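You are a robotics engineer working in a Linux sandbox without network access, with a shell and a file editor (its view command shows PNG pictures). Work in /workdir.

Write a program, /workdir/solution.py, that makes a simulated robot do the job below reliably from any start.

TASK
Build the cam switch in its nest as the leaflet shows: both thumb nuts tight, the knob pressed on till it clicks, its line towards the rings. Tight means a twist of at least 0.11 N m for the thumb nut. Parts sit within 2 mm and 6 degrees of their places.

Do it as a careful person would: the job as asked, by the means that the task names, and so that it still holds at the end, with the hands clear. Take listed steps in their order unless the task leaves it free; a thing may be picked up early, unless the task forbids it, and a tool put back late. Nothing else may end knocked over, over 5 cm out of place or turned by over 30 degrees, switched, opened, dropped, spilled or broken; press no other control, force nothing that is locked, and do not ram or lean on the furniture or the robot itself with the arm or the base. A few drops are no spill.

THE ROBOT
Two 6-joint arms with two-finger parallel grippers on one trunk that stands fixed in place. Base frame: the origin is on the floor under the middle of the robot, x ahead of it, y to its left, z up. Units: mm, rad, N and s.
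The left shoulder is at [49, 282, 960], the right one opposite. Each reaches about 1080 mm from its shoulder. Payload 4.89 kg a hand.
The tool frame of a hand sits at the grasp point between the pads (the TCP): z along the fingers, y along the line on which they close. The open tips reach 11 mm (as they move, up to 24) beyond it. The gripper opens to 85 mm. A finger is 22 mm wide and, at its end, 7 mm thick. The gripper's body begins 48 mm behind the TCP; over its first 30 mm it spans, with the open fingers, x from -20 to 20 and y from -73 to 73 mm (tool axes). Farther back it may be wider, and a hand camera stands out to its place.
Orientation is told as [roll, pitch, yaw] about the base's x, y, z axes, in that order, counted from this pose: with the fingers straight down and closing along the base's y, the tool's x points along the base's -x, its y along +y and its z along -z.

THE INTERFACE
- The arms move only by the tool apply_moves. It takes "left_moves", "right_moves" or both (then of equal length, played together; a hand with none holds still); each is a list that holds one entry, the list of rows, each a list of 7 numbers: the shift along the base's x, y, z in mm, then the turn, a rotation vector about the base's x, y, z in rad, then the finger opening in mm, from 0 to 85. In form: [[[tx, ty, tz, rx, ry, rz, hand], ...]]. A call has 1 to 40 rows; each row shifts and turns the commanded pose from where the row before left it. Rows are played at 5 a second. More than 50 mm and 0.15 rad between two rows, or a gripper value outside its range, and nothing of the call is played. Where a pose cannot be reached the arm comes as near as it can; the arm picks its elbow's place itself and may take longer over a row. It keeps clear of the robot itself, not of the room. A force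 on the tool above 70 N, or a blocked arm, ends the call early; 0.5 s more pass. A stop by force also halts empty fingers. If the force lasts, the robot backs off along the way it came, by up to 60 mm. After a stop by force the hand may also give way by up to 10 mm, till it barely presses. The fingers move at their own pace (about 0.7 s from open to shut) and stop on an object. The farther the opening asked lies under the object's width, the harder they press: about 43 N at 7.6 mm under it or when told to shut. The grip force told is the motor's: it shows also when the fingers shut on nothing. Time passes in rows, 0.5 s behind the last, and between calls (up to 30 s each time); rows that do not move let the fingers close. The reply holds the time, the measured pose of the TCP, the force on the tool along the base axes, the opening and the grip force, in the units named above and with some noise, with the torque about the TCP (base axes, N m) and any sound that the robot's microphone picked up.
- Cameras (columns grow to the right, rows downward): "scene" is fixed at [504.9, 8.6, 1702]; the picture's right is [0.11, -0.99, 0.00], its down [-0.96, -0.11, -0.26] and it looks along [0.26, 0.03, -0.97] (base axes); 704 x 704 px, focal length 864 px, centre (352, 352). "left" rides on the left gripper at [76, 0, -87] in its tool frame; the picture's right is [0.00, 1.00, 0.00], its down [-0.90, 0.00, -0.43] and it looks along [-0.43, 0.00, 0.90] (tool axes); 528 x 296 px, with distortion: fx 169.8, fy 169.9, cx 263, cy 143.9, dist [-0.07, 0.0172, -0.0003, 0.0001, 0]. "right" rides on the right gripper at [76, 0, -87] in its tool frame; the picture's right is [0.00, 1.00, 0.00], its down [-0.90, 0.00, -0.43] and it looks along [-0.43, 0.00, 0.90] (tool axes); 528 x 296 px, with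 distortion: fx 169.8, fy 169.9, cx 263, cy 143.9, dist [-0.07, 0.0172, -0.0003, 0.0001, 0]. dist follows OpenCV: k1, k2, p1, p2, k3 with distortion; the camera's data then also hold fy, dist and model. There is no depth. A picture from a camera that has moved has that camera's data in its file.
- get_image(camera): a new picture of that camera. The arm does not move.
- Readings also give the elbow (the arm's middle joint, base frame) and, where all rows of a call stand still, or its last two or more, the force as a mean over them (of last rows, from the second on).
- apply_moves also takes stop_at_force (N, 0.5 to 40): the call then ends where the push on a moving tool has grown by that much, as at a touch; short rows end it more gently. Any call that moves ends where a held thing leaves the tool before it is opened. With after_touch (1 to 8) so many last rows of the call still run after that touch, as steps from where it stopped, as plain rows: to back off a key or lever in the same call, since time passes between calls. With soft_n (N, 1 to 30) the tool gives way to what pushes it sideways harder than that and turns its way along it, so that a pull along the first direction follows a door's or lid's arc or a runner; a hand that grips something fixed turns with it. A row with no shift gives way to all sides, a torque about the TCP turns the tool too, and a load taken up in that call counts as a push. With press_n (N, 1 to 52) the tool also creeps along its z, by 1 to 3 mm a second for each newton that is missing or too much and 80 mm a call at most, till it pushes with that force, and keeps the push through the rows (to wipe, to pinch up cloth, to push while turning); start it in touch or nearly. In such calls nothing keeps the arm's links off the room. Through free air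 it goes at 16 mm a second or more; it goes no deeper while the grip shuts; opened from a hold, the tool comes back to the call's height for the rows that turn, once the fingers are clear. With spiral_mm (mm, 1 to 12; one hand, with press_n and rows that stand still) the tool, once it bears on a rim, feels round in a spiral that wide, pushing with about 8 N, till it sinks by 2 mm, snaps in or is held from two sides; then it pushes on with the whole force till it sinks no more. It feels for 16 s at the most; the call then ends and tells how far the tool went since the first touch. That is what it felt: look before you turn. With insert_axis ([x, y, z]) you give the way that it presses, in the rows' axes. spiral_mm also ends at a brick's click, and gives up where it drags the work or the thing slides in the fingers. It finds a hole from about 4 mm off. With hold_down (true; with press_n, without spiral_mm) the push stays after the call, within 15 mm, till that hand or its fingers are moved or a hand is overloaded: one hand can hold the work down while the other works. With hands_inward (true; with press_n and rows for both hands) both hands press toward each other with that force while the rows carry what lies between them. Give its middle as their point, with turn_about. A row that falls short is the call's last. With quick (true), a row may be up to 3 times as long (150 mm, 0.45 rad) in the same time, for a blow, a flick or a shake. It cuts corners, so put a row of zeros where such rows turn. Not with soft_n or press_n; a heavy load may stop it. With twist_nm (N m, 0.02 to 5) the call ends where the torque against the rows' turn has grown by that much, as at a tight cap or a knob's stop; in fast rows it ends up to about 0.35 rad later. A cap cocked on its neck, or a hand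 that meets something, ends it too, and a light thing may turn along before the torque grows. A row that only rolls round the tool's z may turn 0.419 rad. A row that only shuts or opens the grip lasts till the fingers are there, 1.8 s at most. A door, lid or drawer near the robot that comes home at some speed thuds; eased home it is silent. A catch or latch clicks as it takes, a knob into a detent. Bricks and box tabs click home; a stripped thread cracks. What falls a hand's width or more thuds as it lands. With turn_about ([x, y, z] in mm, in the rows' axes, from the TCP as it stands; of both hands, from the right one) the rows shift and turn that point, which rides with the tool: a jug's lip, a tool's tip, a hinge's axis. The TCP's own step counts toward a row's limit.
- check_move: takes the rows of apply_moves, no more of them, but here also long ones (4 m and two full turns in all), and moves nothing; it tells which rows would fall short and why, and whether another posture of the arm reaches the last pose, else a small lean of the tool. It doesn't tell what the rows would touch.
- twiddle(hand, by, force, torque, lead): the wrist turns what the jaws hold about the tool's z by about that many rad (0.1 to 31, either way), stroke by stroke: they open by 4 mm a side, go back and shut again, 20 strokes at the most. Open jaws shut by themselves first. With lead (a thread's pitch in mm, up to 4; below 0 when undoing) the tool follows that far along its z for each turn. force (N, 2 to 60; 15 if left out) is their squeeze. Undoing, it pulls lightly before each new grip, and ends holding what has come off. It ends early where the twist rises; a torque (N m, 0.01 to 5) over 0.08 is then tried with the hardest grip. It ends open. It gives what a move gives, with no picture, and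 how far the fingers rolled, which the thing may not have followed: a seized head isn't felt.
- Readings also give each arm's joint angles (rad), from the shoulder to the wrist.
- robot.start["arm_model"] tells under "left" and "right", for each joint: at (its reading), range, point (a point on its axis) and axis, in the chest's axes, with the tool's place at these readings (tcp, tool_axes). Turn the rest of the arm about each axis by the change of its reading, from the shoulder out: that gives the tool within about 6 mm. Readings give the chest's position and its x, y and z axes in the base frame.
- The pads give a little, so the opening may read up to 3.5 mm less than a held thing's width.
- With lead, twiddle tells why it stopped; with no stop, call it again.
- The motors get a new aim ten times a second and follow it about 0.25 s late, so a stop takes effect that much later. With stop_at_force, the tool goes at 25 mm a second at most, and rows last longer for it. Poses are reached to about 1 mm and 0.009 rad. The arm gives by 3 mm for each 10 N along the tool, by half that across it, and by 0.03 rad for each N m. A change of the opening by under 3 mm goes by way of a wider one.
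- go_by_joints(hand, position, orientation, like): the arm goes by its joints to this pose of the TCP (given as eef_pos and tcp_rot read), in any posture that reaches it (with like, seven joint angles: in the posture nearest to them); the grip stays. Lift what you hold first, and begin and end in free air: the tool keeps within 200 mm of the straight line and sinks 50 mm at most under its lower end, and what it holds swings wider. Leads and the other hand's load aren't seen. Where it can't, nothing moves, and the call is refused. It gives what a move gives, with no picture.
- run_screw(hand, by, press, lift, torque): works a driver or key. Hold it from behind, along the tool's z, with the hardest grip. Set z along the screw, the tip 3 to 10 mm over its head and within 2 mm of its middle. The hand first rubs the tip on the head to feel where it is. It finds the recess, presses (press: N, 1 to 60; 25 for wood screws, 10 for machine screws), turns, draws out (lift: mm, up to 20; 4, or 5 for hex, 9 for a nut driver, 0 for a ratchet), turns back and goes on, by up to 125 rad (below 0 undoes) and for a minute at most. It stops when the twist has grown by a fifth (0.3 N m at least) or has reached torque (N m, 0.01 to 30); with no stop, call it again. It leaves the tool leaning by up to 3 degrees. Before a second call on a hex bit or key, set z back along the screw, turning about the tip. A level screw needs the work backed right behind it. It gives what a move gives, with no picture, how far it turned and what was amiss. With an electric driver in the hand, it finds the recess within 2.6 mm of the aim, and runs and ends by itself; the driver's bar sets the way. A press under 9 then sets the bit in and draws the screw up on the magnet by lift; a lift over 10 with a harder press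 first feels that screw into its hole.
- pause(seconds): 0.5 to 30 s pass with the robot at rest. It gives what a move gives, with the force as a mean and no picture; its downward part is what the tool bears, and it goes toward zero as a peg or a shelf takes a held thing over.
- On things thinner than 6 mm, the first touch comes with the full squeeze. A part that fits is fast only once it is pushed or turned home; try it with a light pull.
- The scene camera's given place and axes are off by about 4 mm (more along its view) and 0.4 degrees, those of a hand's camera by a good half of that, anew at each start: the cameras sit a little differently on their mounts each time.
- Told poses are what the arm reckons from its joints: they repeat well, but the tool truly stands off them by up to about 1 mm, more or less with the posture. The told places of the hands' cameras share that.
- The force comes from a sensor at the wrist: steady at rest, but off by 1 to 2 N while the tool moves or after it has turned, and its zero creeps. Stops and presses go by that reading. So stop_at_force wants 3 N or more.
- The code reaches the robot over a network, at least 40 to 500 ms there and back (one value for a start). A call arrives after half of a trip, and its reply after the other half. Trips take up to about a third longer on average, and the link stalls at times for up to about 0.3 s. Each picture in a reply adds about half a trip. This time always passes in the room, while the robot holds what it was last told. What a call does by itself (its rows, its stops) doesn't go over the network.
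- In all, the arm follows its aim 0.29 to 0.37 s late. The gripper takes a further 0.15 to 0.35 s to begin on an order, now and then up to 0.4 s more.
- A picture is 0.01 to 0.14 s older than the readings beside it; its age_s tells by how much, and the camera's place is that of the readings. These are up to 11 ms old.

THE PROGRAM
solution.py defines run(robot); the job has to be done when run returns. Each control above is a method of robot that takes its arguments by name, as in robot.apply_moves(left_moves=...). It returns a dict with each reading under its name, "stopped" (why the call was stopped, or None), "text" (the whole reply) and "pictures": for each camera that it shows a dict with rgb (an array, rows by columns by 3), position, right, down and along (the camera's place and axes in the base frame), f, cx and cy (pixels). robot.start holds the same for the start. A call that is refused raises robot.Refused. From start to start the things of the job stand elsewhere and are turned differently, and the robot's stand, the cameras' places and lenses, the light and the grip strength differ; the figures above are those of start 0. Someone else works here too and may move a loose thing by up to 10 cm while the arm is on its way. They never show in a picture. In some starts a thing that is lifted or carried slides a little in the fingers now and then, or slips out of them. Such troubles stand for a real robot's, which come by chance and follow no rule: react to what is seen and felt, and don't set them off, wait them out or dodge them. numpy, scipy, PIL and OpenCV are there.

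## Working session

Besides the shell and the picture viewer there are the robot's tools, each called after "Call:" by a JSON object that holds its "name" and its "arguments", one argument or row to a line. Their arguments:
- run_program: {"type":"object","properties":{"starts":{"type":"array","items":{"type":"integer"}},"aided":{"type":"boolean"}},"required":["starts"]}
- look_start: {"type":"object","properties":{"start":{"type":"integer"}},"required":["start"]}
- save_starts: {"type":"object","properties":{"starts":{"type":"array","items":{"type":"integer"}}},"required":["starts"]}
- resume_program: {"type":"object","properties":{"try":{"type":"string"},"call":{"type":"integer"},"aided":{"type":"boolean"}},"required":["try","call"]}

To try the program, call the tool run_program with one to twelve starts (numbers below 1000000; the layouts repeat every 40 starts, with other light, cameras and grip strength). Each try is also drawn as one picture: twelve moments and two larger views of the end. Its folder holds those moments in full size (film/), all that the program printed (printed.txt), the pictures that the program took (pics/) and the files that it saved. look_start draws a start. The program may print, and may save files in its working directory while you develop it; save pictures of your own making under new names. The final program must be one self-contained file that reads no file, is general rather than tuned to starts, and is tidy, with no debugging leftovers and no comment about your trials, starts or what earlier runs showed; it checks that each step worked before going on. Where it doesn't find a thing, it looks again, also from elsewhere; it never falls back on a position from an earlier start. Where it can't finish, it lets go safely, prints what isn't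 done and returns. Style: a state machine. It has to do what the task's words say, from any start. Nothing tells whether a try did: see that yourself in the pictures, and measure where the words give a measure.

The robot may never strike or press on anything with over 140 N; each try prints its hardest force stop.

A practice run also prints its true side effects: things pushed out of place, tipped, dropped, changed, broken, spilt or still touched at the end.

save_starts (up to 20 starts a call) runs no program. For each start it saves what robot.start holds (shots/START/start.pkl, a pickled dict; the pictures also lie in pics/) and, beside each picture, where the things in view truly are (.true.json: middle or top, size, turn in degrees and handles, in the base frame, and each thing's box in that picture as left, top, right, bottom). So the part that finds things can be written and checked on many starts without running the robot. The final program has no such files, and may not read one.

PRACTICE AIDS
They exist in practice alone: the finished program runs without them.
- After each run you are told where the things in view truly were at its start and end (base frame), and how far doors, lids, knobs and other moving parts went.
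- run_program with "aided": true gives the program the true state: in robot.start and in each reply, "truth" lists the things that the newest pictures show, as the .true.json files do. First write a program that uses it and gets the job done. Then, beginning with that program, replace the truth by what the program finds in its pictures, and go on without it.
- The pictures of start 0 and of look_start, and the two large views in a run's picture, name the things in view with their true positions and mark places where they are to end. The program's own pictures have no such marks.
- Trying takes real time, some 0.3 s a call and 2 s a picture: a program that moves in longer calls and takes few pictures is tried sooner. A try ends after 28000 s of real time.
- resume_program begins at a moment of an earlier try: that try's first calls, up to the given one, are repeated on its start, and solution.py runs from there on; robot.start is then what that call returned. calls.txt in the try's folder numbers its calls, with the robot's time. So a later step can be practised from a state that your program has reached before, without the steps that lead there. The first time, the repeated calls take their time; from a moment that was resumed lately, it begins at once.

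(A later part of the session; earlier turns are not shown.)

```bash
cd /workdir && ls && wc -l src/* && cat src/f_job.py
```

```text
__pycache__
final_v1.py
mk.sh
mkfinal.sh
pics
runs
shots
solution.py
src
src_v1
src_v2a
src_v2b
src_v2c
src_v3
start0
w
  137 src/a_geom.py
  142 src/b_parts.py
  337 src/c_vision.py
  192 src/d_arm.py
  274 src/e_bench.py
  466 src/f_job.py
 1548 total
# ----------------------------------------------------------------- the job

PATIENCE = 24            # visits to one state within one step of the leaflet
NUT_TIGHT = 0.11
NUT_TORQUE = 0.22        # asked for, to be safely over that
NUT_CALLS = 9            # about three of them run a nut down
NUT_RUN = 25.0           # a nut that runs down its rod turns by more than this
PROBES = ((0, 0), (1.2, 0), (-1.2, 0), (0, 1.1), (0, -1.1), (2.5, 0), (-2.5, 0))    # along and across the pads


class State(Enum):
    SURVEY = auto()      # look over the bench with the scene camera
    SEARCH = auto()      # look for what is missing with the hands' cameras
    CHOOSE = auto()      # pick the next part, and a hand and a grasp for it
    CALIBRATE = auto()   # measure a hand's camera against the nest
    STUDY = auto()       # find out how a doubtful part lies
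    MEASURE = auto()     # measure a standing part from above
    GRASP = auto()
    SHIFT = auto()       # stand the held part on a free spot
    INSPECT = auto()     # look at the held part, over its seat
    INSERT = auto()
    TIGHTEN = auto()
    PRESS = auto()
    VERIFY = auto()      # look whether the part sits
    RECOVER = auto()     # get clear after a mishap
    FINISH = auto()      # let go and take the hands away
    END = auto()


class Job:
    def __init__(self, robot):
        self.robot = robot
        self.arms = [Arm(robot, side) for side in ("left", "right")]
        self.bench = Bench(self.arms)
        self.arm = self.arms[0]  # the one at work
        self.doubtful = self.grasp = None
        self.held = None         # the held part's pose in the hand's frame
        self.fast = False        # the step's nut is tight, or its knob has clicked
        self.turned = 0.0
        self.visits = Counter()

    def run(self):
        state = State.SURVEY
        while state is not State.END:
            if self.visits[state] >= PATIENCE and state is not State.RECOVER:
                state = State.FINISH
            self.visits[state] += 1
            try:
                state = getattr(self, "do_" + state.name.lower())()
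            except (Mishap, self.robot.Refused, ValueError, cv2.error) as trouble:
                print(f"{state.name.lower()}: {trouble}")
                stuck = self.visits[State.FINISH] > 2 or self.visits[State.RECOVER] > 2 * PATIENCE
                state = State.END if stuck else State.RECOVER
        missing = ", ".join(kind.name for kind in self.bench.wanted)
        print(f"Not done; still to be fitted: {missing}." if missing else "The cam switch is built.")

    @property
    def step(self):
        return STEPS[len(self.bench.built)]

    # ---- moving about

    @property
    def travel_z(self):
        if self.held is None:
            return self.bench.safe_z
        points = apply(self.held, self.grasp.part.kind.points)
        return self.bench.top + 14 + (-points[:, 2].min() if self.grasp.exact else length(points).max())

    def park(self, arm):
        if length((arm.stance - arm.rest)[:3]) > 5:
            arm.move(*self.bench.route(arm, arm.rest, self.travel_z), rest=1)

    def travel(self, place):
        for arm in self.arms:
            if arm is not self.arm:
                self.park(arm)
        route = self.bench.route(self.arm, place, self.travel_z)
        if self.held is None:
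            self.arm.move(*route, rest=1)
        else:
            self.arm.move(*self.bench.skim(self.arm, route[:-1], self.grasp.part.kind, self.held), place,
                          pace=20, rest=1)
        error = self.arm.measured - place
        if length(error[:3]) > 6 or length(error[3:]) > 0.06:
            self.arm.take_stock()
            raise Mishap(f"the {self.arm.side} hand did not get where it was sent")

    def look(self, target, yaws, **wish):
        """Pictures of a point, one for each yaw of the hand for which there is a viewpoint."""
        views = []
        for yaw in yaws:
            place = self.bench.viewpoint(self.arm, target, yaw, **wish)[1]
            if place is not None:
                self.arm.opening = 85.0
                self.travel(place)
                views.append(self.arm.look())
        return views

    def look_round(self, target, **wish):
        return self.look(target, self.arm.heading(target) + np.linspace(-2.6, 2.6, 6), **wish)

    def let_go(self, opening):
        self.arm.grip(opening)
        z, self.held = max(self.travel_z, self.bench.safe_z), None
        self.arm.rise(z, pace=25)

    # ---- deciding

    def work_with(self, arm, state):
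        self.arm = arm
        return state if arm.calibrated else State.CALIBRATE

    def best_eye(self, target):
        return min(self.arms, key=lambda arm: self.bench.viewpoint(arm, target, arm.heading(target) + 2, back=100)[0]
                   + (arm is not self.bench.builder))

    def off_seat(self, part):
        """How far a part is beside its seat, over it, and turned from it."""
        x, y, z, yaw, *_ = numbers_of(inverse(self.bench.seated(self.step).pose) @ part.pose)
        return np.hypot(x, y), z, 0.0 if part.kind is NUT else abs(wrap(yaw, part.kind.period))

    def sits(self, part):
        beside, over, turned = self.off_seat(part)
        down = over < (13 if part.kind is CAM else 3)      # the next deck takes a cam down with it
        return beside < 2.5 and down and turned < 0.15 and (self.fast or part.kind not in (NUT, KNOB))

    def next_step(self):
        self.bench.built.append(self.bench.seated(self.step))
        self.bench.clutter, self.bench.missed = [], []
        self.fast, self.turned, self.visits = False, 0.0, Counter()
        return State.SURVEY if self.bench.wanted else State.FINISH

    # ---- states

    def do_survey(self):
        for arm in self.arms:
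            self.park(arm)
        for arm in self.arms:
            if np.any(arm.aside != arm.rest):
                arm.move(arm.aside, rest=1)
        view = View(self.robot.get_image(camera="scene")["pictures"]["scene"])
        view.pose[:3, 3] += self.bench.scene_error
        self.bench.take_in(view)
        dev_loose(self.bench)  # DEV
        return State.CHOOSE

    def do_search(self):
        bench = self.bench
        if self.visits[State.SEARCH] > 4 + 2 * bench.wanted.count(self.step.kind) + self.visits[State.GRASP]:
            return State.FINISH
        if bench.nest is None:
            self.arm = self.arms[self.visits[State.SEARCH] % 2]
            self.travel(stance(620, self.arm.base[1] / 4, bench.z + LEAFLET_TOP + 60))
            bench.take_in(self.arm.look())
            return State.SURVEY
        part = self.search_nest() if self.visits[State.SEARCH] % 2 else self.search_bench()
        if part is None:
            return State.SURVEY
        dev_seen("found", part, part.middle[2], np.degrees(part.tilt))  # DEV
        bench.loose.append(Thing(part.kind, part.pose, sure=False))
        return State.CHOOSE

    def search_nest(self):
        bench = self.bench
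        self.arm = bench.builder
        views = self.look_round(bench.nest.middle, back=85, z=bench.safe_z + 15)
        return bench.find_fallen(views, self.step)

    def search_bench(self):
        bench = self.bench
        bench.clutter = []
        spots = [spot for spot in bench.nest.middle + grid(np.arange(-180, 200, 120), np.arange(-420, 450, 120), [0])
                 if cv2.pointPolygonTest(np.float32(bench.outline), spot[:2], True) > -90]
        for spot in sorted(spots, key=lambda spot: length(spot - bench.nest.middle)):
            self.arm = self.best_eye(spot)
            for view in self.look(spot, [self.arm.heading(spot)], back=40):
                chart = bench.chart(view, spot[:2], 150)
                for part in bench.loose:
                    chart.cover(part)
                for part in chart.find(self.step.kind, least=0.4):
                    return part
        return None

    def do_choose(self):
        bench = self.bench
        if not bench.wanted:
            return State.FINISH
        if bench.nest is None:
            return State.SEARCH
        if not bench.builder.calibrated:
            return self.work_with(bench.builder, State.CHOOSE)
        parts = [part for part in bench.loose if part.kind is self.step.kind]
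        self.doubtful = next((part for part in parts if not part.sure), None)
        if self.doubtful:
            return self.work_with(self.best_eye(self.doubtful.middle), State.STUDY)
        if len(parts) < bench.wanted.count(self.step.kind):
            return State.SEARCH
        parts = [part for part in parts if not bench.stands(part)] or parts
        plans = [bench.plan_grasp(part, self.arms) for part in parts]
        if not any(plans):
            plans = [bench.plan_grasp(other, self.arms, may_fit=False) for other in bench.loose
                     if other not in parts and other.distance(parts[0].points).min() < 30]
        if not any(plans):
            bench.loose.remove(parts[0])
            raise Mishap(f"no hand gets at the {self.step.kind.name}")
        self.grasp = min(filter(None, plans), key=lambda plan: plan.cost)
        return self.work_with(self.grasp.arm, State.MEASURE if bench.stands(self.grasp.part) else State.GRASP)

    def do_calibrate(self):
        arm, bench, nest = self.arm, self.bench, self.bench.nest
        heading = arm.heading(nest.xy)
        wishes = ((-2.6, 15), (-2.6, 90), (-1.5, 25), (0, 100), (0, 25), (1.5, 25), (2.6, 90), (2.6, 15))
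        views = [view for turn, back in (wishes if arm is bench.builder else wishes[2:6])
                 for view in self.look(nest.middle, [heading + turn], back=back)]
        spread = (0.5, 0.5, 0.5, 0, 0, 0)
        if arm is bench.builder:
            nest = best_of(bench.refine(view, [guess]) for view in views
                           for guess in Chart(view, nest.xy, 110, bench.z).find(NEST))
            if nest is None or nest.score < 0.6:
                self.bench = Bench(self.arms)
                raise Mishap("the nest is not where it seemed to be")
            nest.pose[2, 3] = self.touch_floor(nest) - NEST_FLOOR
            spread = (10, 10, 0, 0.1, 0, 0)
        nest, nudge = fit(views, nest, spread, bench.built, (9, 6, 4, 2.5, 1.5), (3, 3, 4, 0.005, 0.005, 0.005))
        print("   calibrated", arm.side, len(views), numbers_of(nudge) * [1, 1, 1, 1e3, 1e3, 1e3], nest.score, numbers_of(nest.pose))  # DEV
        if nest.score < 0.6 and self.visits[State.CALIBRATE] < 3:
            raise Mishap("the pictures of the nest do not agree")
        arm.camera, arm.calibrated = arm.camera @ nudge, True
        if arm is bench.builder:
            bench.correct(nest)
        return State.CHOOSE

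    def touch_floor(self, nest):
        """The height of the nest's floor, felt with the finger tips."""
        arm, bench = self.arm, self.bench
        arm.opening = 10.0
        z = bench.z + NEST_FLOOR + tip_reach(arm.opening)
        place = max((stance(*nest.xy, z, arm.heading(nest.xy) + turn) for turn in (1.6, 0.8, 0, -0.8)),
                    key=lambda place: min(bench.clearance([place], arm.opening, bench.things(bench.nest)), 25))
        self.travel(at_height(place, bench.safe_z))
        if arm.feel(z + 12, 10, 5) or not arm.feel(z - 12):
            raise Mishap("the nest's floor is not where it should be")
        return arm.pose[2, 3] - tip_reach(arm.opening) + 0.2

    def do_study(self):
        bench, guess, kind = self.bench, self.doubtful, self.doubtful.kind
        views = self.look_round(guess.middle, back=100, pitch=-0.35, z=guess.middle[2] + 2.5 * kind.radius + 26)
        bench.loose.remove(guess)
        part = bench.find_fallen(views, self.step, guess)
        if part is None:
            bench.clutter.append(guess)
            return State.SURVEY
        dev_seen("studied", part, part.middle[2], np.degrees(part.tilt))  # DEV
        beside, over, turned = self.off_seat(part)
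        engaged = kind is not PLATE and self.step.seat[2] + over < self.step.entry - 1
        if part.tilt < 0.3 and self.sits(part):
            return self.next_step()
        if part.tilt < 0.3 and engaged and beside < 4 and turned < 0.3:
            part.pose = frame(z=over) @ bench.seated(self.step).pose
        elif part.tilt < 0.03 + 2.5 / kind.radius and part.pose[2, 3] < bench.z + 2.5:
            part.pose = frame(*part.xy, bench.z, yaw_of(part.pose))
        bench.loose.append(part)
        return State.CHOOSE

    def do_measure(self):
        bench, part = self.bench, self.grasp.part
        for view in self.look(part.middle, [self.grasp.place[3]]):
            found = bench.chart(view, part.xy, 110).find(part.kind, 3, 0.55)
            near = [guess for guess in found if length(guess.xy - part.xy) < 15]
            seen = bench.refine(view, near + [part], bench.things(part))
            dev_seen("measure", seen, len(near), seen.xy - part.xy)  # DEV
            if not near or seen.score < 0.6:
                break
            part.pose = seen.pose
            for other in bench.loose:
                if other is not part and bench.stands(other) and other.distance(part.points).min() < 40:
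                    seen = bench.refine(view, [other], bench.things(other))
                    other.pose = seen.pose if seen.score > 0.7 else other.pose
            self.grasp = bench.plan_grasp(part, self.arms, part.kind is self.step.kind)
            return State.GRASP if self.grasp and self.grasp.arm is self.arm else State.CHOOSE
        bench.loose.remove(part)
        raise Mishap(f"the {part.kind.name} does not stand where it was seen")

    def do_grasp(self):
        arm, bench, grasp, part = self.arm, self.bench, self.grasp, self.grasp.part
        arm.opening = max(grasp.opening, 50.0)
        self.travel(at_height(grasp.place, self.travel_z))
        hover = grasp.place + stance(0, 0, 35)
        if bench.clearance([hover], arm.opening) > 4:
            arm.move(hover, rest=1)
        bench.loose.remove(part)
        again = fit([arm.look()], part, (5, 5, 0, 0.2, 0, 0), bench.things())[0]
        dev_seen("again", again, again.xy - part.xy, grasp.place[3:], grasp.pitch, grasp.opening - grasp.width, grasp.exact, grasp.cost)  # DEV
        if again.score < 0.42 or length(again.xy - part.xy) > (2.5 if grasp.exact else 4):
            raise Mishap(f"the {part.kind.name} is no longer where it was measured")
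        bench.missed.append(grasp.place)
        arm.grip(grasp.opening)
        if arm.feel(grasp.place[2], 8, 5) and arm.pose[2, 3] > grasp.place[2] + 2:
            raise Mishap(f"the fingers met something over the {part.kind.name}")
        self.held = inverse(frame(*arm.pose[:3, 3], *grasp.place[3:])) @ part.pose
        self.held[1, 3] -= apply(self.held, part.kind.middle)[1]
        force = arm.read("ft_force")
        arm.grip(0, grasp.width)
        if bench.stands(part) and length((arm.read("ft_force") - force)[:2]) > 7:
            arm.load = None
            raise Mishap(f"the fingers met something beside the {part.kind.name}")
        print("   gripped", arm.read("grip_width"), arm.read("gripper_force"), arm.read("ft_force"), arm.pose[:3, 3] - grasp.place[:3])  # DEV
        if grasp.exact and not bench.stands(part):
            return State.INSERT
        if not bench.stands(part) and arm.rise(arm.stance[2] + 12, pace=3, free=False, stop_at_force=12):
            arm.load = None
            raise Mishap(f"the {part.kind.name} does not come free")
        bench.missed.pop()
        return State.INSPECT if grasp.exact else State.SHIFT

    def do_shift(self):
        arm, bench, kind = self.arm, self.bench, self.grasp.part.kind
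        place = bench.plan_setdown(self.grasp, self.held)
        if place is None:
            place = self.grasp.place
        self.travel(place + stance(0, 0, 22))
        arm.feel(place[2] + 12, 10, 5) or arm.feel(place[2] - 3)
        part = Thing(kind, arm.pose @ self.held)
        print("   set down", place, "gap", part.points[:, 2].min() - bench.z, arm.read("ft_force"))  # DEV
        if part.points[:, 2].min() > bench.z + 8.5 and not bench.clutter:
            bench.clutter.append(Thing(kind, frame(*part.xy, bench.z)))
            raise Mishap("the spot is not free")
        self.let_go(self.grasp.width + 16)
        bench.loose.append(Thing(kind, frame(*part.xy, bench.z, yaw_of(part.pose)), sure=self.grasp.part.tilt < 0.5))
        return State.CHOOSE

    def do_inspect(self):
        arm, kind = self.arm, self.step.kind
        self.fast, self.turned = False, 0.0
        seat = self.bench.seated(self.step).pose
        places = [arm.stance_of(seat @ frame(yaw=turn) @ inverse(self.held))
                  for turn in np.arange(0, 2 * PI - 0.01, kind.period)]
        rods = yaw_of(seat) + np.arctan2(*RODS[0][::-1])
        place = min(places, key=lambda p: abs(p[3] - arm.heading(p)) + 4 * abs(wrap(p[3] - rods, PI)))
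        dev_fault(self, "carry", place)  # DEV
        self.travel(at_height(place, self.travel_z))
        view, thought = arm.look(), arm.pose @ self.held
        seen = best_of(fit([view], Thing(kind, frame(z=-slide) @ thought), (0.2, 0.2, 4, 0.02, 0, 0))[0]
                       for slide in (0, 6))
        slide = thought[2, 3] - seen.pose[2, 3]
        dev_held(arm, kind, self.held, slide, seen.score)  # DEV
        askew = abs(slide) > 3 or seen.score < 0.4
        return State.SHIFT if askew and self.visits[State.INSPECT] < 3 else State.INSERT

    def do_insert(self):
        arm, step = self.arm, self.step
        lift = self.bench.z - self.held[2, 3]            # from a height of the part's foot to the TCP's
        goal = step.seat[2] - 2
        if step.kind is CAM:                             # the fingers do not fit into the deck's well
            goal = step.seat[2] + 12 - step.kind.grip_z
        arm.sounds = ""
        dev_fault(self, "insert")  # DEV
        if not self.engage(lift + step.entry):
            raise Mishap(f"the {step.kind.name} does not go on")
        if step.kind is NUT:
            arm.feel(lift + goal, 4)
            dev_arm("down", arm, lift)  # DEV
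            return State.TIGHTEN
        arm.feel(lift + goal, 10, 2.5)
        dev_arm("down", arm, lift)  # DEV
        if step.kind is KNOB:
            return State.PRESS
        if arm.pose[2, 3] > lift + goal + 4:
            arm.feel(lift + goal, 25)
            dev_arm("pushed", arm, lift)  # DEV
        self.let_go(self.grasp.width + 10)
        return State.VERIFY

    def engage(self, z):
        """Feels for the way in, which begins with the hand at the height z; tells whether it was found."""
        arm = self.arm
        middle = at_height(arm.stance, z + 2.5)
        if arm.pose[2, 3] < z:
            return True
        if arm.feel(z + 8, 10, 4):
            return False
        for along, across in PROBES:
            arm.home_in(np.r_[apply(frame(*middle), (along, across, 0)), middle[3:]])
            print("   probe", along, across, arm.pose[:2, 3] - middle[:2])  # DEV
            arm.feel(z - 3.5, 12)
            dev_arm("probed", arm, z)  # DEV
            if arm.pose[2, 3] < z - 2.2:
                return True
            arm.rise(middle[2], free=False)
        return False

    def do_tighten(self):
        """Runs the nut down. Where the pads slip before the twist asked for, more strokes still gain a little."""
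        arm, self.held = self.arm, None
        rod = self.bench.seated(self.step).xy
        middle = rod + 0.3 * unit(rod - self.bench.nest.xy)     # the open fingers only just pass the shaft
        most = 0.0
        for _ in range(NUT_CALLS):
            rolled, twist = arm.twiddle(NUT_RUN, NUT_TORQUE)
            rolled, twist = dev_twist(self, rolled, twist)  # DEV
            self.turned += rolled
            if twist and self.turned < NUT_RUN:                 # it binds on the way: undo it and begin anew
                arm.twiddle(-self.turned - 1, 2 * NUT_TORQUE)
                arm.grip(0, NUT.grips[0].width)
                arm.feel(arm.stance[2] - 10, 4)
                self.turned = twist = 0.0
            most = max(most, twist)
            self.fast = self.fast or most > NUT_TIGHT
            if twist >= NUT_TORQUE - 0.02:
                break
            if arm.load is None and length(arm.measured[:2] - middle) > 0.6:
                arm.home_in(stance(*middle, *arm.stance[2:4]))
        print(f"The thumb nut took a twist of {most:.2f} N m.")
        arm.rise(self.travel_z, pace=25)
        return State.VERIFY

    def do_press(self):
        arm = self.arm
        for force in (20, 35):
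            arm.feel(arm.stance[2] - force, force)
            dev_arm("pressed", arm, self.bench.z - self.held[2, 3])  # DEV
            self.fast = self.fast or "snap" in arm.sounds or "click" in arm.sounds
            if self.fast:
                print("The knob clicked.")
                break
        self.fast = self.fast or abs(self.off_seat(Thing(KNOB, arm.pose @ self.held))[1]) < 1
        self.let_go(self.grasp.width + 10)
        return State.VERIFY

    def do_verify(self):
        bench, seated = self.bench, self.bench.seated(self.step)
        z = max(bench.safe_z, seated.points[:, 2].max() + 38)
        views = [view for back in (76, 10)
                 for view in self.look(seated.pose[:3, 3], [self.arm.stance[3]], back=back, z=z)]
        play = 0.4 if seated.kind is NUT else 2
        seen = fit(views, seated, (play, play, 3, 0.05, 0, 0), bench.fixed)[0]
        dev_seen("seated", seen, self.off_seat(seen))  # DEV
        if seen.score < 0.5 or not self.sits(seen):
            raise Mishap(f"the {seen.kind.name} does not seem to sit")
        return self.next_step()

    def do_recover(self):
        arm = self.arm
        if arm.load is None and self.held is not None:
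            self.held, arm.opening = None, self.grasp.opening
        arm.grip(arm.opening, arm.load)
        arm.take_stock()
        arm.rise(max(arm.stance[2], self.travel_z + 15), pace=25)
        if self.visits[State.FINISH] or self.visits[State.SHIFT] > self.visits[State.GRASP] + 2:
            return State.FINISH
        return State.SURVEY if self.held is None else State.SHIFT

    def do_finish(self):
        if self.held is not None and self.visits[State.FINISH] == 1:
            self.do_shift()
        elif self.held is not None:
            self.arm.feel(self.bench.z, pace=4)
            self.let_go(self.grasp.opening)
        for arm in self.arms:
            self.park(arm)
        return State.END


def run(robot):
    Job(robot).run()
```

```bash
cd /workdir && cat src/d_arm.py src/b_parts.py && cat mk.sh mkfinal.sh w/x_d.py w/x_p.py w/ed.py
```

```text
# -------------------------------------------------------------------- arms
# A hand's frame sits at the TCP, with z up the hand, y along the closing line and the camera
# towards -x. A stance is the six numbers of that frame, its yaw not wrapped.

class Mishap(Exception):
    """Something went otherwise than planned."""


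def stance(x, y, z, yaw=0.0, pitch=0.0, roll=0.0):
    return np.array([x, y, z, yaw, pitch, roll], float)


def at_height(place, z):
    return np.r_[place[:2], z, place[3:]]


def tip_reach(opening):
    """How far the finger tips stand beyond the TCP."""
    return np.sqrt(57.5 ** 2 - (opening / 2 - 5.5) ** 2) - 33.0


HAND_BALLS = ((0, 0, 95, 42), (0, 0, 130, 45), (0, 0, 185, 48), (0, 0, 242, 66), (50, 0, 140, 30),
              (-82, 0, 100, 28), (-55, 0, 125, 25))
PAD_HALF = 11.0
LEAN_RANGE = (-0.6, 1.0)     # beyond it, the camera or the wrist meets the bench


def hand_shape(opening):
    """The fingers and the hand as balls: their middles and radii."""
    tip, pad = -tip_reach(opening), opening / 2
    outer = ((PAD_HALF, pad, tip + 36), (PAD_HALF, pad, tip), (PAD_HALF, pad + 7, tip), (9, pad + 13, tip + 8),
             (11, pad + 18, tip + 24), (14, pad + 31, tip + 48), (14, 70, 68))
    inner = ((20, pad + 14, tip + 42), (20, pad + 2, tip + 42), (20, 11, 68), (20, 0, 68))
    profile = np.vstack([subdivide(outer, 6), subdivide(inner, 6)])
    fingers = (profile[:, None] * grid(np.linspace(-1, 1, 7), (-1, 1), (1,))).reshape(-1, 3)
    balls = np.vstack([np.c_[fingers, np.zeros(len(fingers))], HAND_BALLS])
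    return balls[:, :3], balls[:, 3]


class Arm:
    def __init__(self, robot, side):
        self.robot, self.side = robot, side
        self.reading = robot.start
        self.opening = 85.0
        self.load = None         # width of what it should be holding
        self.sounds = ""
        self.camera = inverse(self.pose) @ View(robot.start["pictures"][side]).pose
        self.calibrated = False
        model = robot.start["arm_model"][side]
        point, axis = np.array(model["point"]), np.array(model["axis"])
        self.base = point[0] + robot.start["chest position"]
        self.span = sum(length(np.cross(point[b] - point[a], axis[1])) for a, b in ((1, 3), (3, 4)))
        self.sidestep = (point[5] - point[0]) @ axis[1]
        self.wrist = abs((point[6] - point[5]) @ axis[5])
        self.tool = abs((model["tcp"] - point[5]) @ axis[6])
        self.rest = stance(430, self.base[1] * 1.12, BENCH_Z + 250)
        eye = robot.start["pictures"]["scene"]["position"]
        places = grid((430, 380, 330), self.base[1] * np.array([1.12, 0.85, 0.6]), BENCH_Z + np.array([250, 350]))
        self.aside = min((stance(*place) for place in places),           # where it waits for a scene picture
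                         key=lambda place: self.hides(place, eye) + 1e-4 * length(place - self.rest))
        self.take_stock()

    def read(self, name):
        return np.array(self.reading[f"{self.side}_{name}"], float)

    @property
    def pose(self):
        return frame(*self.read("eef_pos"), *self.read("tcp_rot")[::-1])

    @property
    def measured(self):
        return self.stance_of(self.pose)

    def take_stock(self):
        """After a call that moved the arm by itself, the readings are all that is known of its aim."""
        self.stance, self.aim, self.agreed = self.measured, self.measured, 0

    def heading(self, xy):
        """Direction of the arm's plane with the wrist over xy."""
        d = np.asarray(xy)[:2] - self.base[:2]
        return np.arctan2(d[1], d[0]) - np.arcsin(np.clip(self.sidestep / length(d), -1, 1))

    def stance_of(self, pose):
        """The stance for a pose, its yaw counted from the middle of the wrist's range."""
        place = numbers_of(pose)
        heading = self.heading(place)
        place[3] = heading + wrap(place[3] - heading)
        return place

    def stretch(self, place):
        """The share of the arm's span that a stance takes; over 1 it is out of reach."""
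        ahead, side, up = frame(*place)[:3, :3].T
        top = place[:3] + self.tool * up
        heading = self.heading(top)
        across = np.array([-np.sin(heading), np.cos(heading), 0.0])
        link = unit(np.cross(across, up))
        wrist = top - self.wrist * link - self.sidestep * across
        twist = max(abs(np.arctan2(side @ link, ahead @ link)), abs(place[3] - heading))
        return length(wrist - self.base) / self.span if twist < 2.8 and wrist[2] > BENCH_Z + 145 else np.inf

    def hides(self, place, eye):
        """The share of the bench before the robot that the arm, its hand upright at a stance, hides from the eye."""
        plane = frame(*self.base, self.heading(place))
        hand, side = apply(inverse(plane), place[:3]), (0, self.sidestep, 0)
        wrist = hand + (-self.wrist, -self.sidestep, self.tool)
        elbow = (wrist + np.cross(unit(wrist), (0, 1, 0)) * np.sqrt(self.span ** 2 - wrist @ wrist)) / 2
        links = apply(plane, subdivide((hand, hand + self.tool * UP, wrist + side, wrist, elbow, elbow + side), 40))
        rays = unit(grid(np.arange(540, 1000, 20), np.arange(-300, 460, 20), [BENCH_Z]) - eye)[:, None]
        return np.any(length(np.cross(rays, links - eye)) < 75, 1).mean()

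    def look(self):
        picture = self.robot.get_image(camera=self.side)["pictures"][self.side]
        return View(picture, self.pose @ self.camera, lowest_row=165)

    def call(self, control, **arguments):
        """Runs a control and tells why it stopped early, or None."""
        self.reading = getattr(self.robot, control)(**arguments)
        self.sounds += str(self.reading.get("heard") or "")
        if self.load is not None and not self.load - 4.0 < self.read("grip_width") < self.load + 2.5:
            self.load = None
            self.take_stock()
            raise Mishap(f"the {self.side} hand does not hold its part: it is {self.read('grip_width')} mm open")
        short = [name for name in self.reading if name.startswith(f"{self.side} hand out of reach")]
        return self.reading["stopped"] or next(iter(short), None)

    def move(self, *places, pace=40.0, rest=0, free=True, **options):
        """Goes through the stances; tells whether a stop that the options ask for ended it."""
        path, last = [], self.stance
        for place in places or [last]:
            steps = int(np.ceil(max(1, length((place - last)[:3]) / pace, np.abs(place - last)[3:].sum() / 0.13)))
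            path += list(np.linspace(last, place, steps + 1)[1:])
            last = place
        path += [last] * rest
        for first in range(0, len(path), 40):
            leg = [self.aim] + path[first:first + 40]
            rows = [[*(b - a)[:3], *Rotation.from_matrix(frame(*b)[:3, :3] @ frame(*a)[:3, :3].T).as_rotvec(),
                     self.opening] for a, b in zip(leg, leg[1:])]
            stopped = self.call("apply_moves", **{self.side + "_moves": [np.array(rows).tolist()]}, **options)
            self.stance, self.aim = leg[-1].copy(), leg[-1].copy()
            if stopped and "on the row's line" in stopped and length((leg[-1] - leg[1])[:2]) < 0.01:
                self.stance[2] = self.aim[2] = self.pose[2, 3]
            elif stopped:
                self.take_stock()
            elif free:
                self.agreed = min(self.agreed + 1, 5)
                self.aim += (self.measured - self.aim) / self.agreed
            if stopped and not options:
                raise Mishap(stopped)
            if stopped:
                return True
        return False

    def raised(self, z):
        """Its stance at the height z, or as high as it reaches there."""
        while z > self.stance[2] and 1.001 < self.stretch(at_height(self.stance, z)) < np.inf:
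            z -= 1
        return at_height(self.stance, z)

    def rise(self, z, **options):
        return self.move(self.raised(z), **options)

    def home_in(self, place):
        """Goes to a place close by, and makes up for what the arm falls short of it sideways."""
        goal = place
        for _ in range(5):
            self.move(goal, pace=10, free=False)
            error = (self.measured - place)[:2]
            if length(error) < 0.45:
                break
            goal = goal - stance(*0.7 * error, 0)

    def feel(self, z, force=5.0, pace=1.0):
        """Sinks to z, or till it meets something; tells whether it did."""
        return z < self.stance[2] and self.rise(z, pace=pace, free=False, stop_at_force=force)

    def grip(self, opening, load=None):
        self.opening, self.load = float(opening), load
        if self.call("apply_moves", **{self.side + "_moves": [[[0.0] * 6 + [self.opening]]]}):
            self.take_stock()

    def twiddle(self, by, torque):
        """Turns the nut in its fingers; tells how far, and the twist that stopped it or else 0."""
        self.opening, self.load = NUT.grips[0].width + 8, None
        stopped = self.call("twiddle", hand=self.side, by=by, torque=torque, lead=float(np.copysign(THREAD_PITCH, by)))
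        self.take_stock()
        told = re.search(r"at about ([\d.]+) N m", stopped or "")
        twist = float(told[1]) if told else torque * ("twist" in (stopped or ""))
        if stopped and not twist and by > 0:
            raise Mishap(stopped)
        return self.reading.get("fingers rolled", 0.0), twist


# ------------------------------------------------------------------- parts

@dataclass(frozen=True)
class Grip:
    """Two opposite faces of a part, for the pads."""
    yaw: float               # of the hand against the part
    width: float
    half_length: float
    low: float
    high: float
    true: bool = True        # it holds the part well enough to fit it

    @cached_property
    def points(self):
        return grid(np.linspace(-1, 1, 9) * self.half_length, [0], np.linspace(self.low, self.high, 9))


@dataclass(frozen=True, eq=False)
class Kind:
    """A sort of thing, in its own frame: the origin is the middle of its foot."""
    name: str
    colour: str
    solids: tuple
    period: float            # it looks the same after this turn
    marks: tuple = ()        # edges within its top and bottom faces
    grips: tuple = ()
    grip_z: float = 0.0      # finger tips over its foot
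    pins: tuple = ()         # thin, mirroring solids that pictures hardly show

    @cached_property
    def points(self):
        return np.vstack([solid.points for solid in self.solids + self.pins])

    @cached_property
    def middle(self):
        return UP * max(solid.points[:, 2].max() for solid in self.solids) / 2

    @cached_property
    def radius(self):
        return length(self.points[:, :2]).max()

    @property
    def dim(self):
        """Whether pictures show no more of it than its outline and its marks."""
        return self.colour in ("dark", "brass")

    @cached_property
    def edges(self):
        return np.vstack([solid.edges for solid in self.solids] + list(self.marks))


RODS = ((20.0, 16.0), (-20.0, -16.0))
ROD_TOP, SHAFT_TOP, THREAD_PITCH = 68.7, 72.0, 0.8
NEST_TOP, NEST_FLOOR = 12.0, 8.0


def slab(name, colour, thickness, grip_z, **more):
    return Kind(name, colour, (Prism(oblong(28, 24), 0, thickness),), PI, grip_z=grip_z,
                grips=(Grip(0, 48, 28, 0, thickness), Grip(PI / 2, 56, 24, 0, thickness)), **more)


def holes(thickness, top_radius):
    """The marks of the holes for the rods and the shaft, on both faces."""
    return tuple(rim(outline, z, facing) for z, facing, radius in ((thickness, 1, top_radius), (0, -1, 5))
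                 for outline in (circle(radius), circle(2.8, *RODS[0]), circle(2.8, *RODS[1])))


NEST = Kind("nest", "grey", (Prism(oblong(48, 36), 0, NEST_TOP),), PI)
PLATE = slab("shaft plate", "dark", 12, 5.5,
             pins=(Prism(oblong(3, 3), 12, SHAFT_TOP), *(Prism(circle(3, *rod), 12, ROD_TOP) for rod in RODS)))
BLUE, YELLOW, RED = DECKS = [slab(colour + " deck", colour, 13, 2.0, marks=holes(13, 14.2))
                             for colour in ("blue", "yellow", "red")]
DIAL = slab("dial plate", "light", 9, 1.5, marks=holes(9, 5) + tuple(rim(circle(3, 0, y), 9) for y in (-20, 20)))
CAM = Kind("cam", "light", (Prism(circle(12, lobes=1), 0, 10),), PI / 2, (rim(oblong(3.3, 3.3), 10),),
           tuple(Grip(i * PI / 8, 22, 6, 0, 10) if i % 4 == 2 else Grip(i * PI / 8, 25, 2, 0, 10, False)
                 for i in range(8)), 2.0)
NUT = Kind("thumb nut", "brass", (Prism(circle(7.45), 0, 15.5),), PI / 12, (rim(circle(3), 0, -1),),
           tuple(Grip(i * PI / 12, 14.7, 1.5, 1, 15) for i in range(12)), 5.0)
KNOB = Kind("knob", "dark", (Prism(circle(13), 0, 12), Prism(oblong(5.5, 15.8), 12, 27)), PI,
            (rim(oblong(1.2, 14), 27),),
            (Grip(PI / 2, 12, 14, 12, 27), Grip(0, 32, 4, 12, 27, False),
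             *(Grip(i * PI / 12, 26, 2, 0, 12, False) for i in range(4, 9))), 17.0)

LEAFLET_HALF, LEAFLET_TOP = 210.0, 262.0
LEAFLET = Kind("leaflet", "light", (Solid([(x, y, z) for x, z in ((0, 0), (150, LEAFLET_TOP), (193, 0))
                                           for y in (-LEAFLET_HALF - 4, LEAFLET_HALF + 4)]),), 2 * PI)


@dataclass(frozen=True)
class Step:
    """A step of the leaflet: where the part's foot ends in the nest's frame, and how high it first engages."""
    kind: Kind
    seat: tuple
    entry: float


ON_RODS, ON_SHAFT = NEST_FLOOR + ROD_TOP, NEST_FLOOR + SHAFT_TOP
STEPS = (Step(PLATE, (0, 0, NEST_FLOOR), NEST_TOP),
         Step(BLUE, (0, 0, 20), ON_RODS), Step(CAM, (0, 0, 22.5), ON_SHAFT),
         Step(YELLOW, (0, 0, 33), ON_RODS), Step(CAM, (0, 0, 35.5), ON_SHAFT),
         Step(RED, (0, 0, 46), ON_RODS), Step(CAM, (0, 0, 48.5), ON_SHAFT),
         Step(DIAL, (0, 0, 59), ON_RODS),
         Step(NUT, (*RODS[0], 68), ON_RODS), Step(NUT, (*RODS[1], 68), ON_RODS),
         Step(KNOB, (0, 0, 68.5), ON_SHAFT))


@dataclass(eq=False)
class Thing:
    kind: Kind
    pose: np.ndarray
    score: float = 1.0
    sure: bool = True        # it is known which way up it lies

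    @property
    def middle(self):
        return apply(self.pose, self.kind.middle)

    @property
    def xy(self):
        return self.middle[:2]

    @property
    def points(self):
        return apply(self.pose, self.kind.points)

    @property
    def tilt(self):
        return np.arccos(np.clip(self.pose[2, 2], -1, 1))

    def nudged(self, x):
        """Its pose after the shift and the turn about its middle that the six numbers x give."""
        return frame(*(self.middle + x[:3]), *x[3:]) @ frame(*-self.middle) @ self.pose

    def distance(self, points, pins=True):
        points = apply(inverse(self.pose), points)
        return np.min([solid.distance(points) for solid in self.kind.solids + self.kind.pins * pins], 0)

    def entry(self, eye, points):
        eye, points = (apply(inverse(self.pose), p) for p in (eye, points))
        return np.min([solid.entry(eye, points) for solid in self.kind.solids + self.kind.pins], 0)


#!/bin/bash
cd /workdir; cat src/*.py w/x_keys.py $1 w/dev.py > solution.py; python3 -m py_compile solution.py; date
#!/bin/bash
cd /workdir; cat src/*.py | grep -v "# DEV" > solution.py; python3 -m py_compile solution.py; grep -n "dev_\|DEV" solution.py; wc -l solution.py; awk 'length>120' solution.py; date
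CFG['all']={'drops':{0:1,2:1,3:1,4:1,6:1,8:1,9:1,10:2},'calls':1100,'seed':3,'fast':1}
CFG[1]={'drops':{},'fast':0}
CFG[16]={'drops':{},'fast':0,(9,'bind'):1}
CFG[13]={'drops':{},'fast':0,(8,'bind'):1}
CFG[4]={'drops':{},'lasting':1,(2,'insert'):(0,7,0)}
def patch():
    real=Job.do_tighten
    def tighten(self):
        if not PLAN.get('fast'): return real(self)
        self.let_go(self.grasp.width+10); return self.next_step()
    Job.do_tighten=tighten
CFG['all']={'calls':3000}
def sub(f,*pairs):
    p='/workdir/'+(f if '/' in f else 'src/'+f); s=open(p).read()
    for a,b in zip(pairs[::2],pairs[1::2]):
        assert s.count(a)==1,(s.count(a),a); s=s.replace(a,b)
    open(p,'w').write(s)
```

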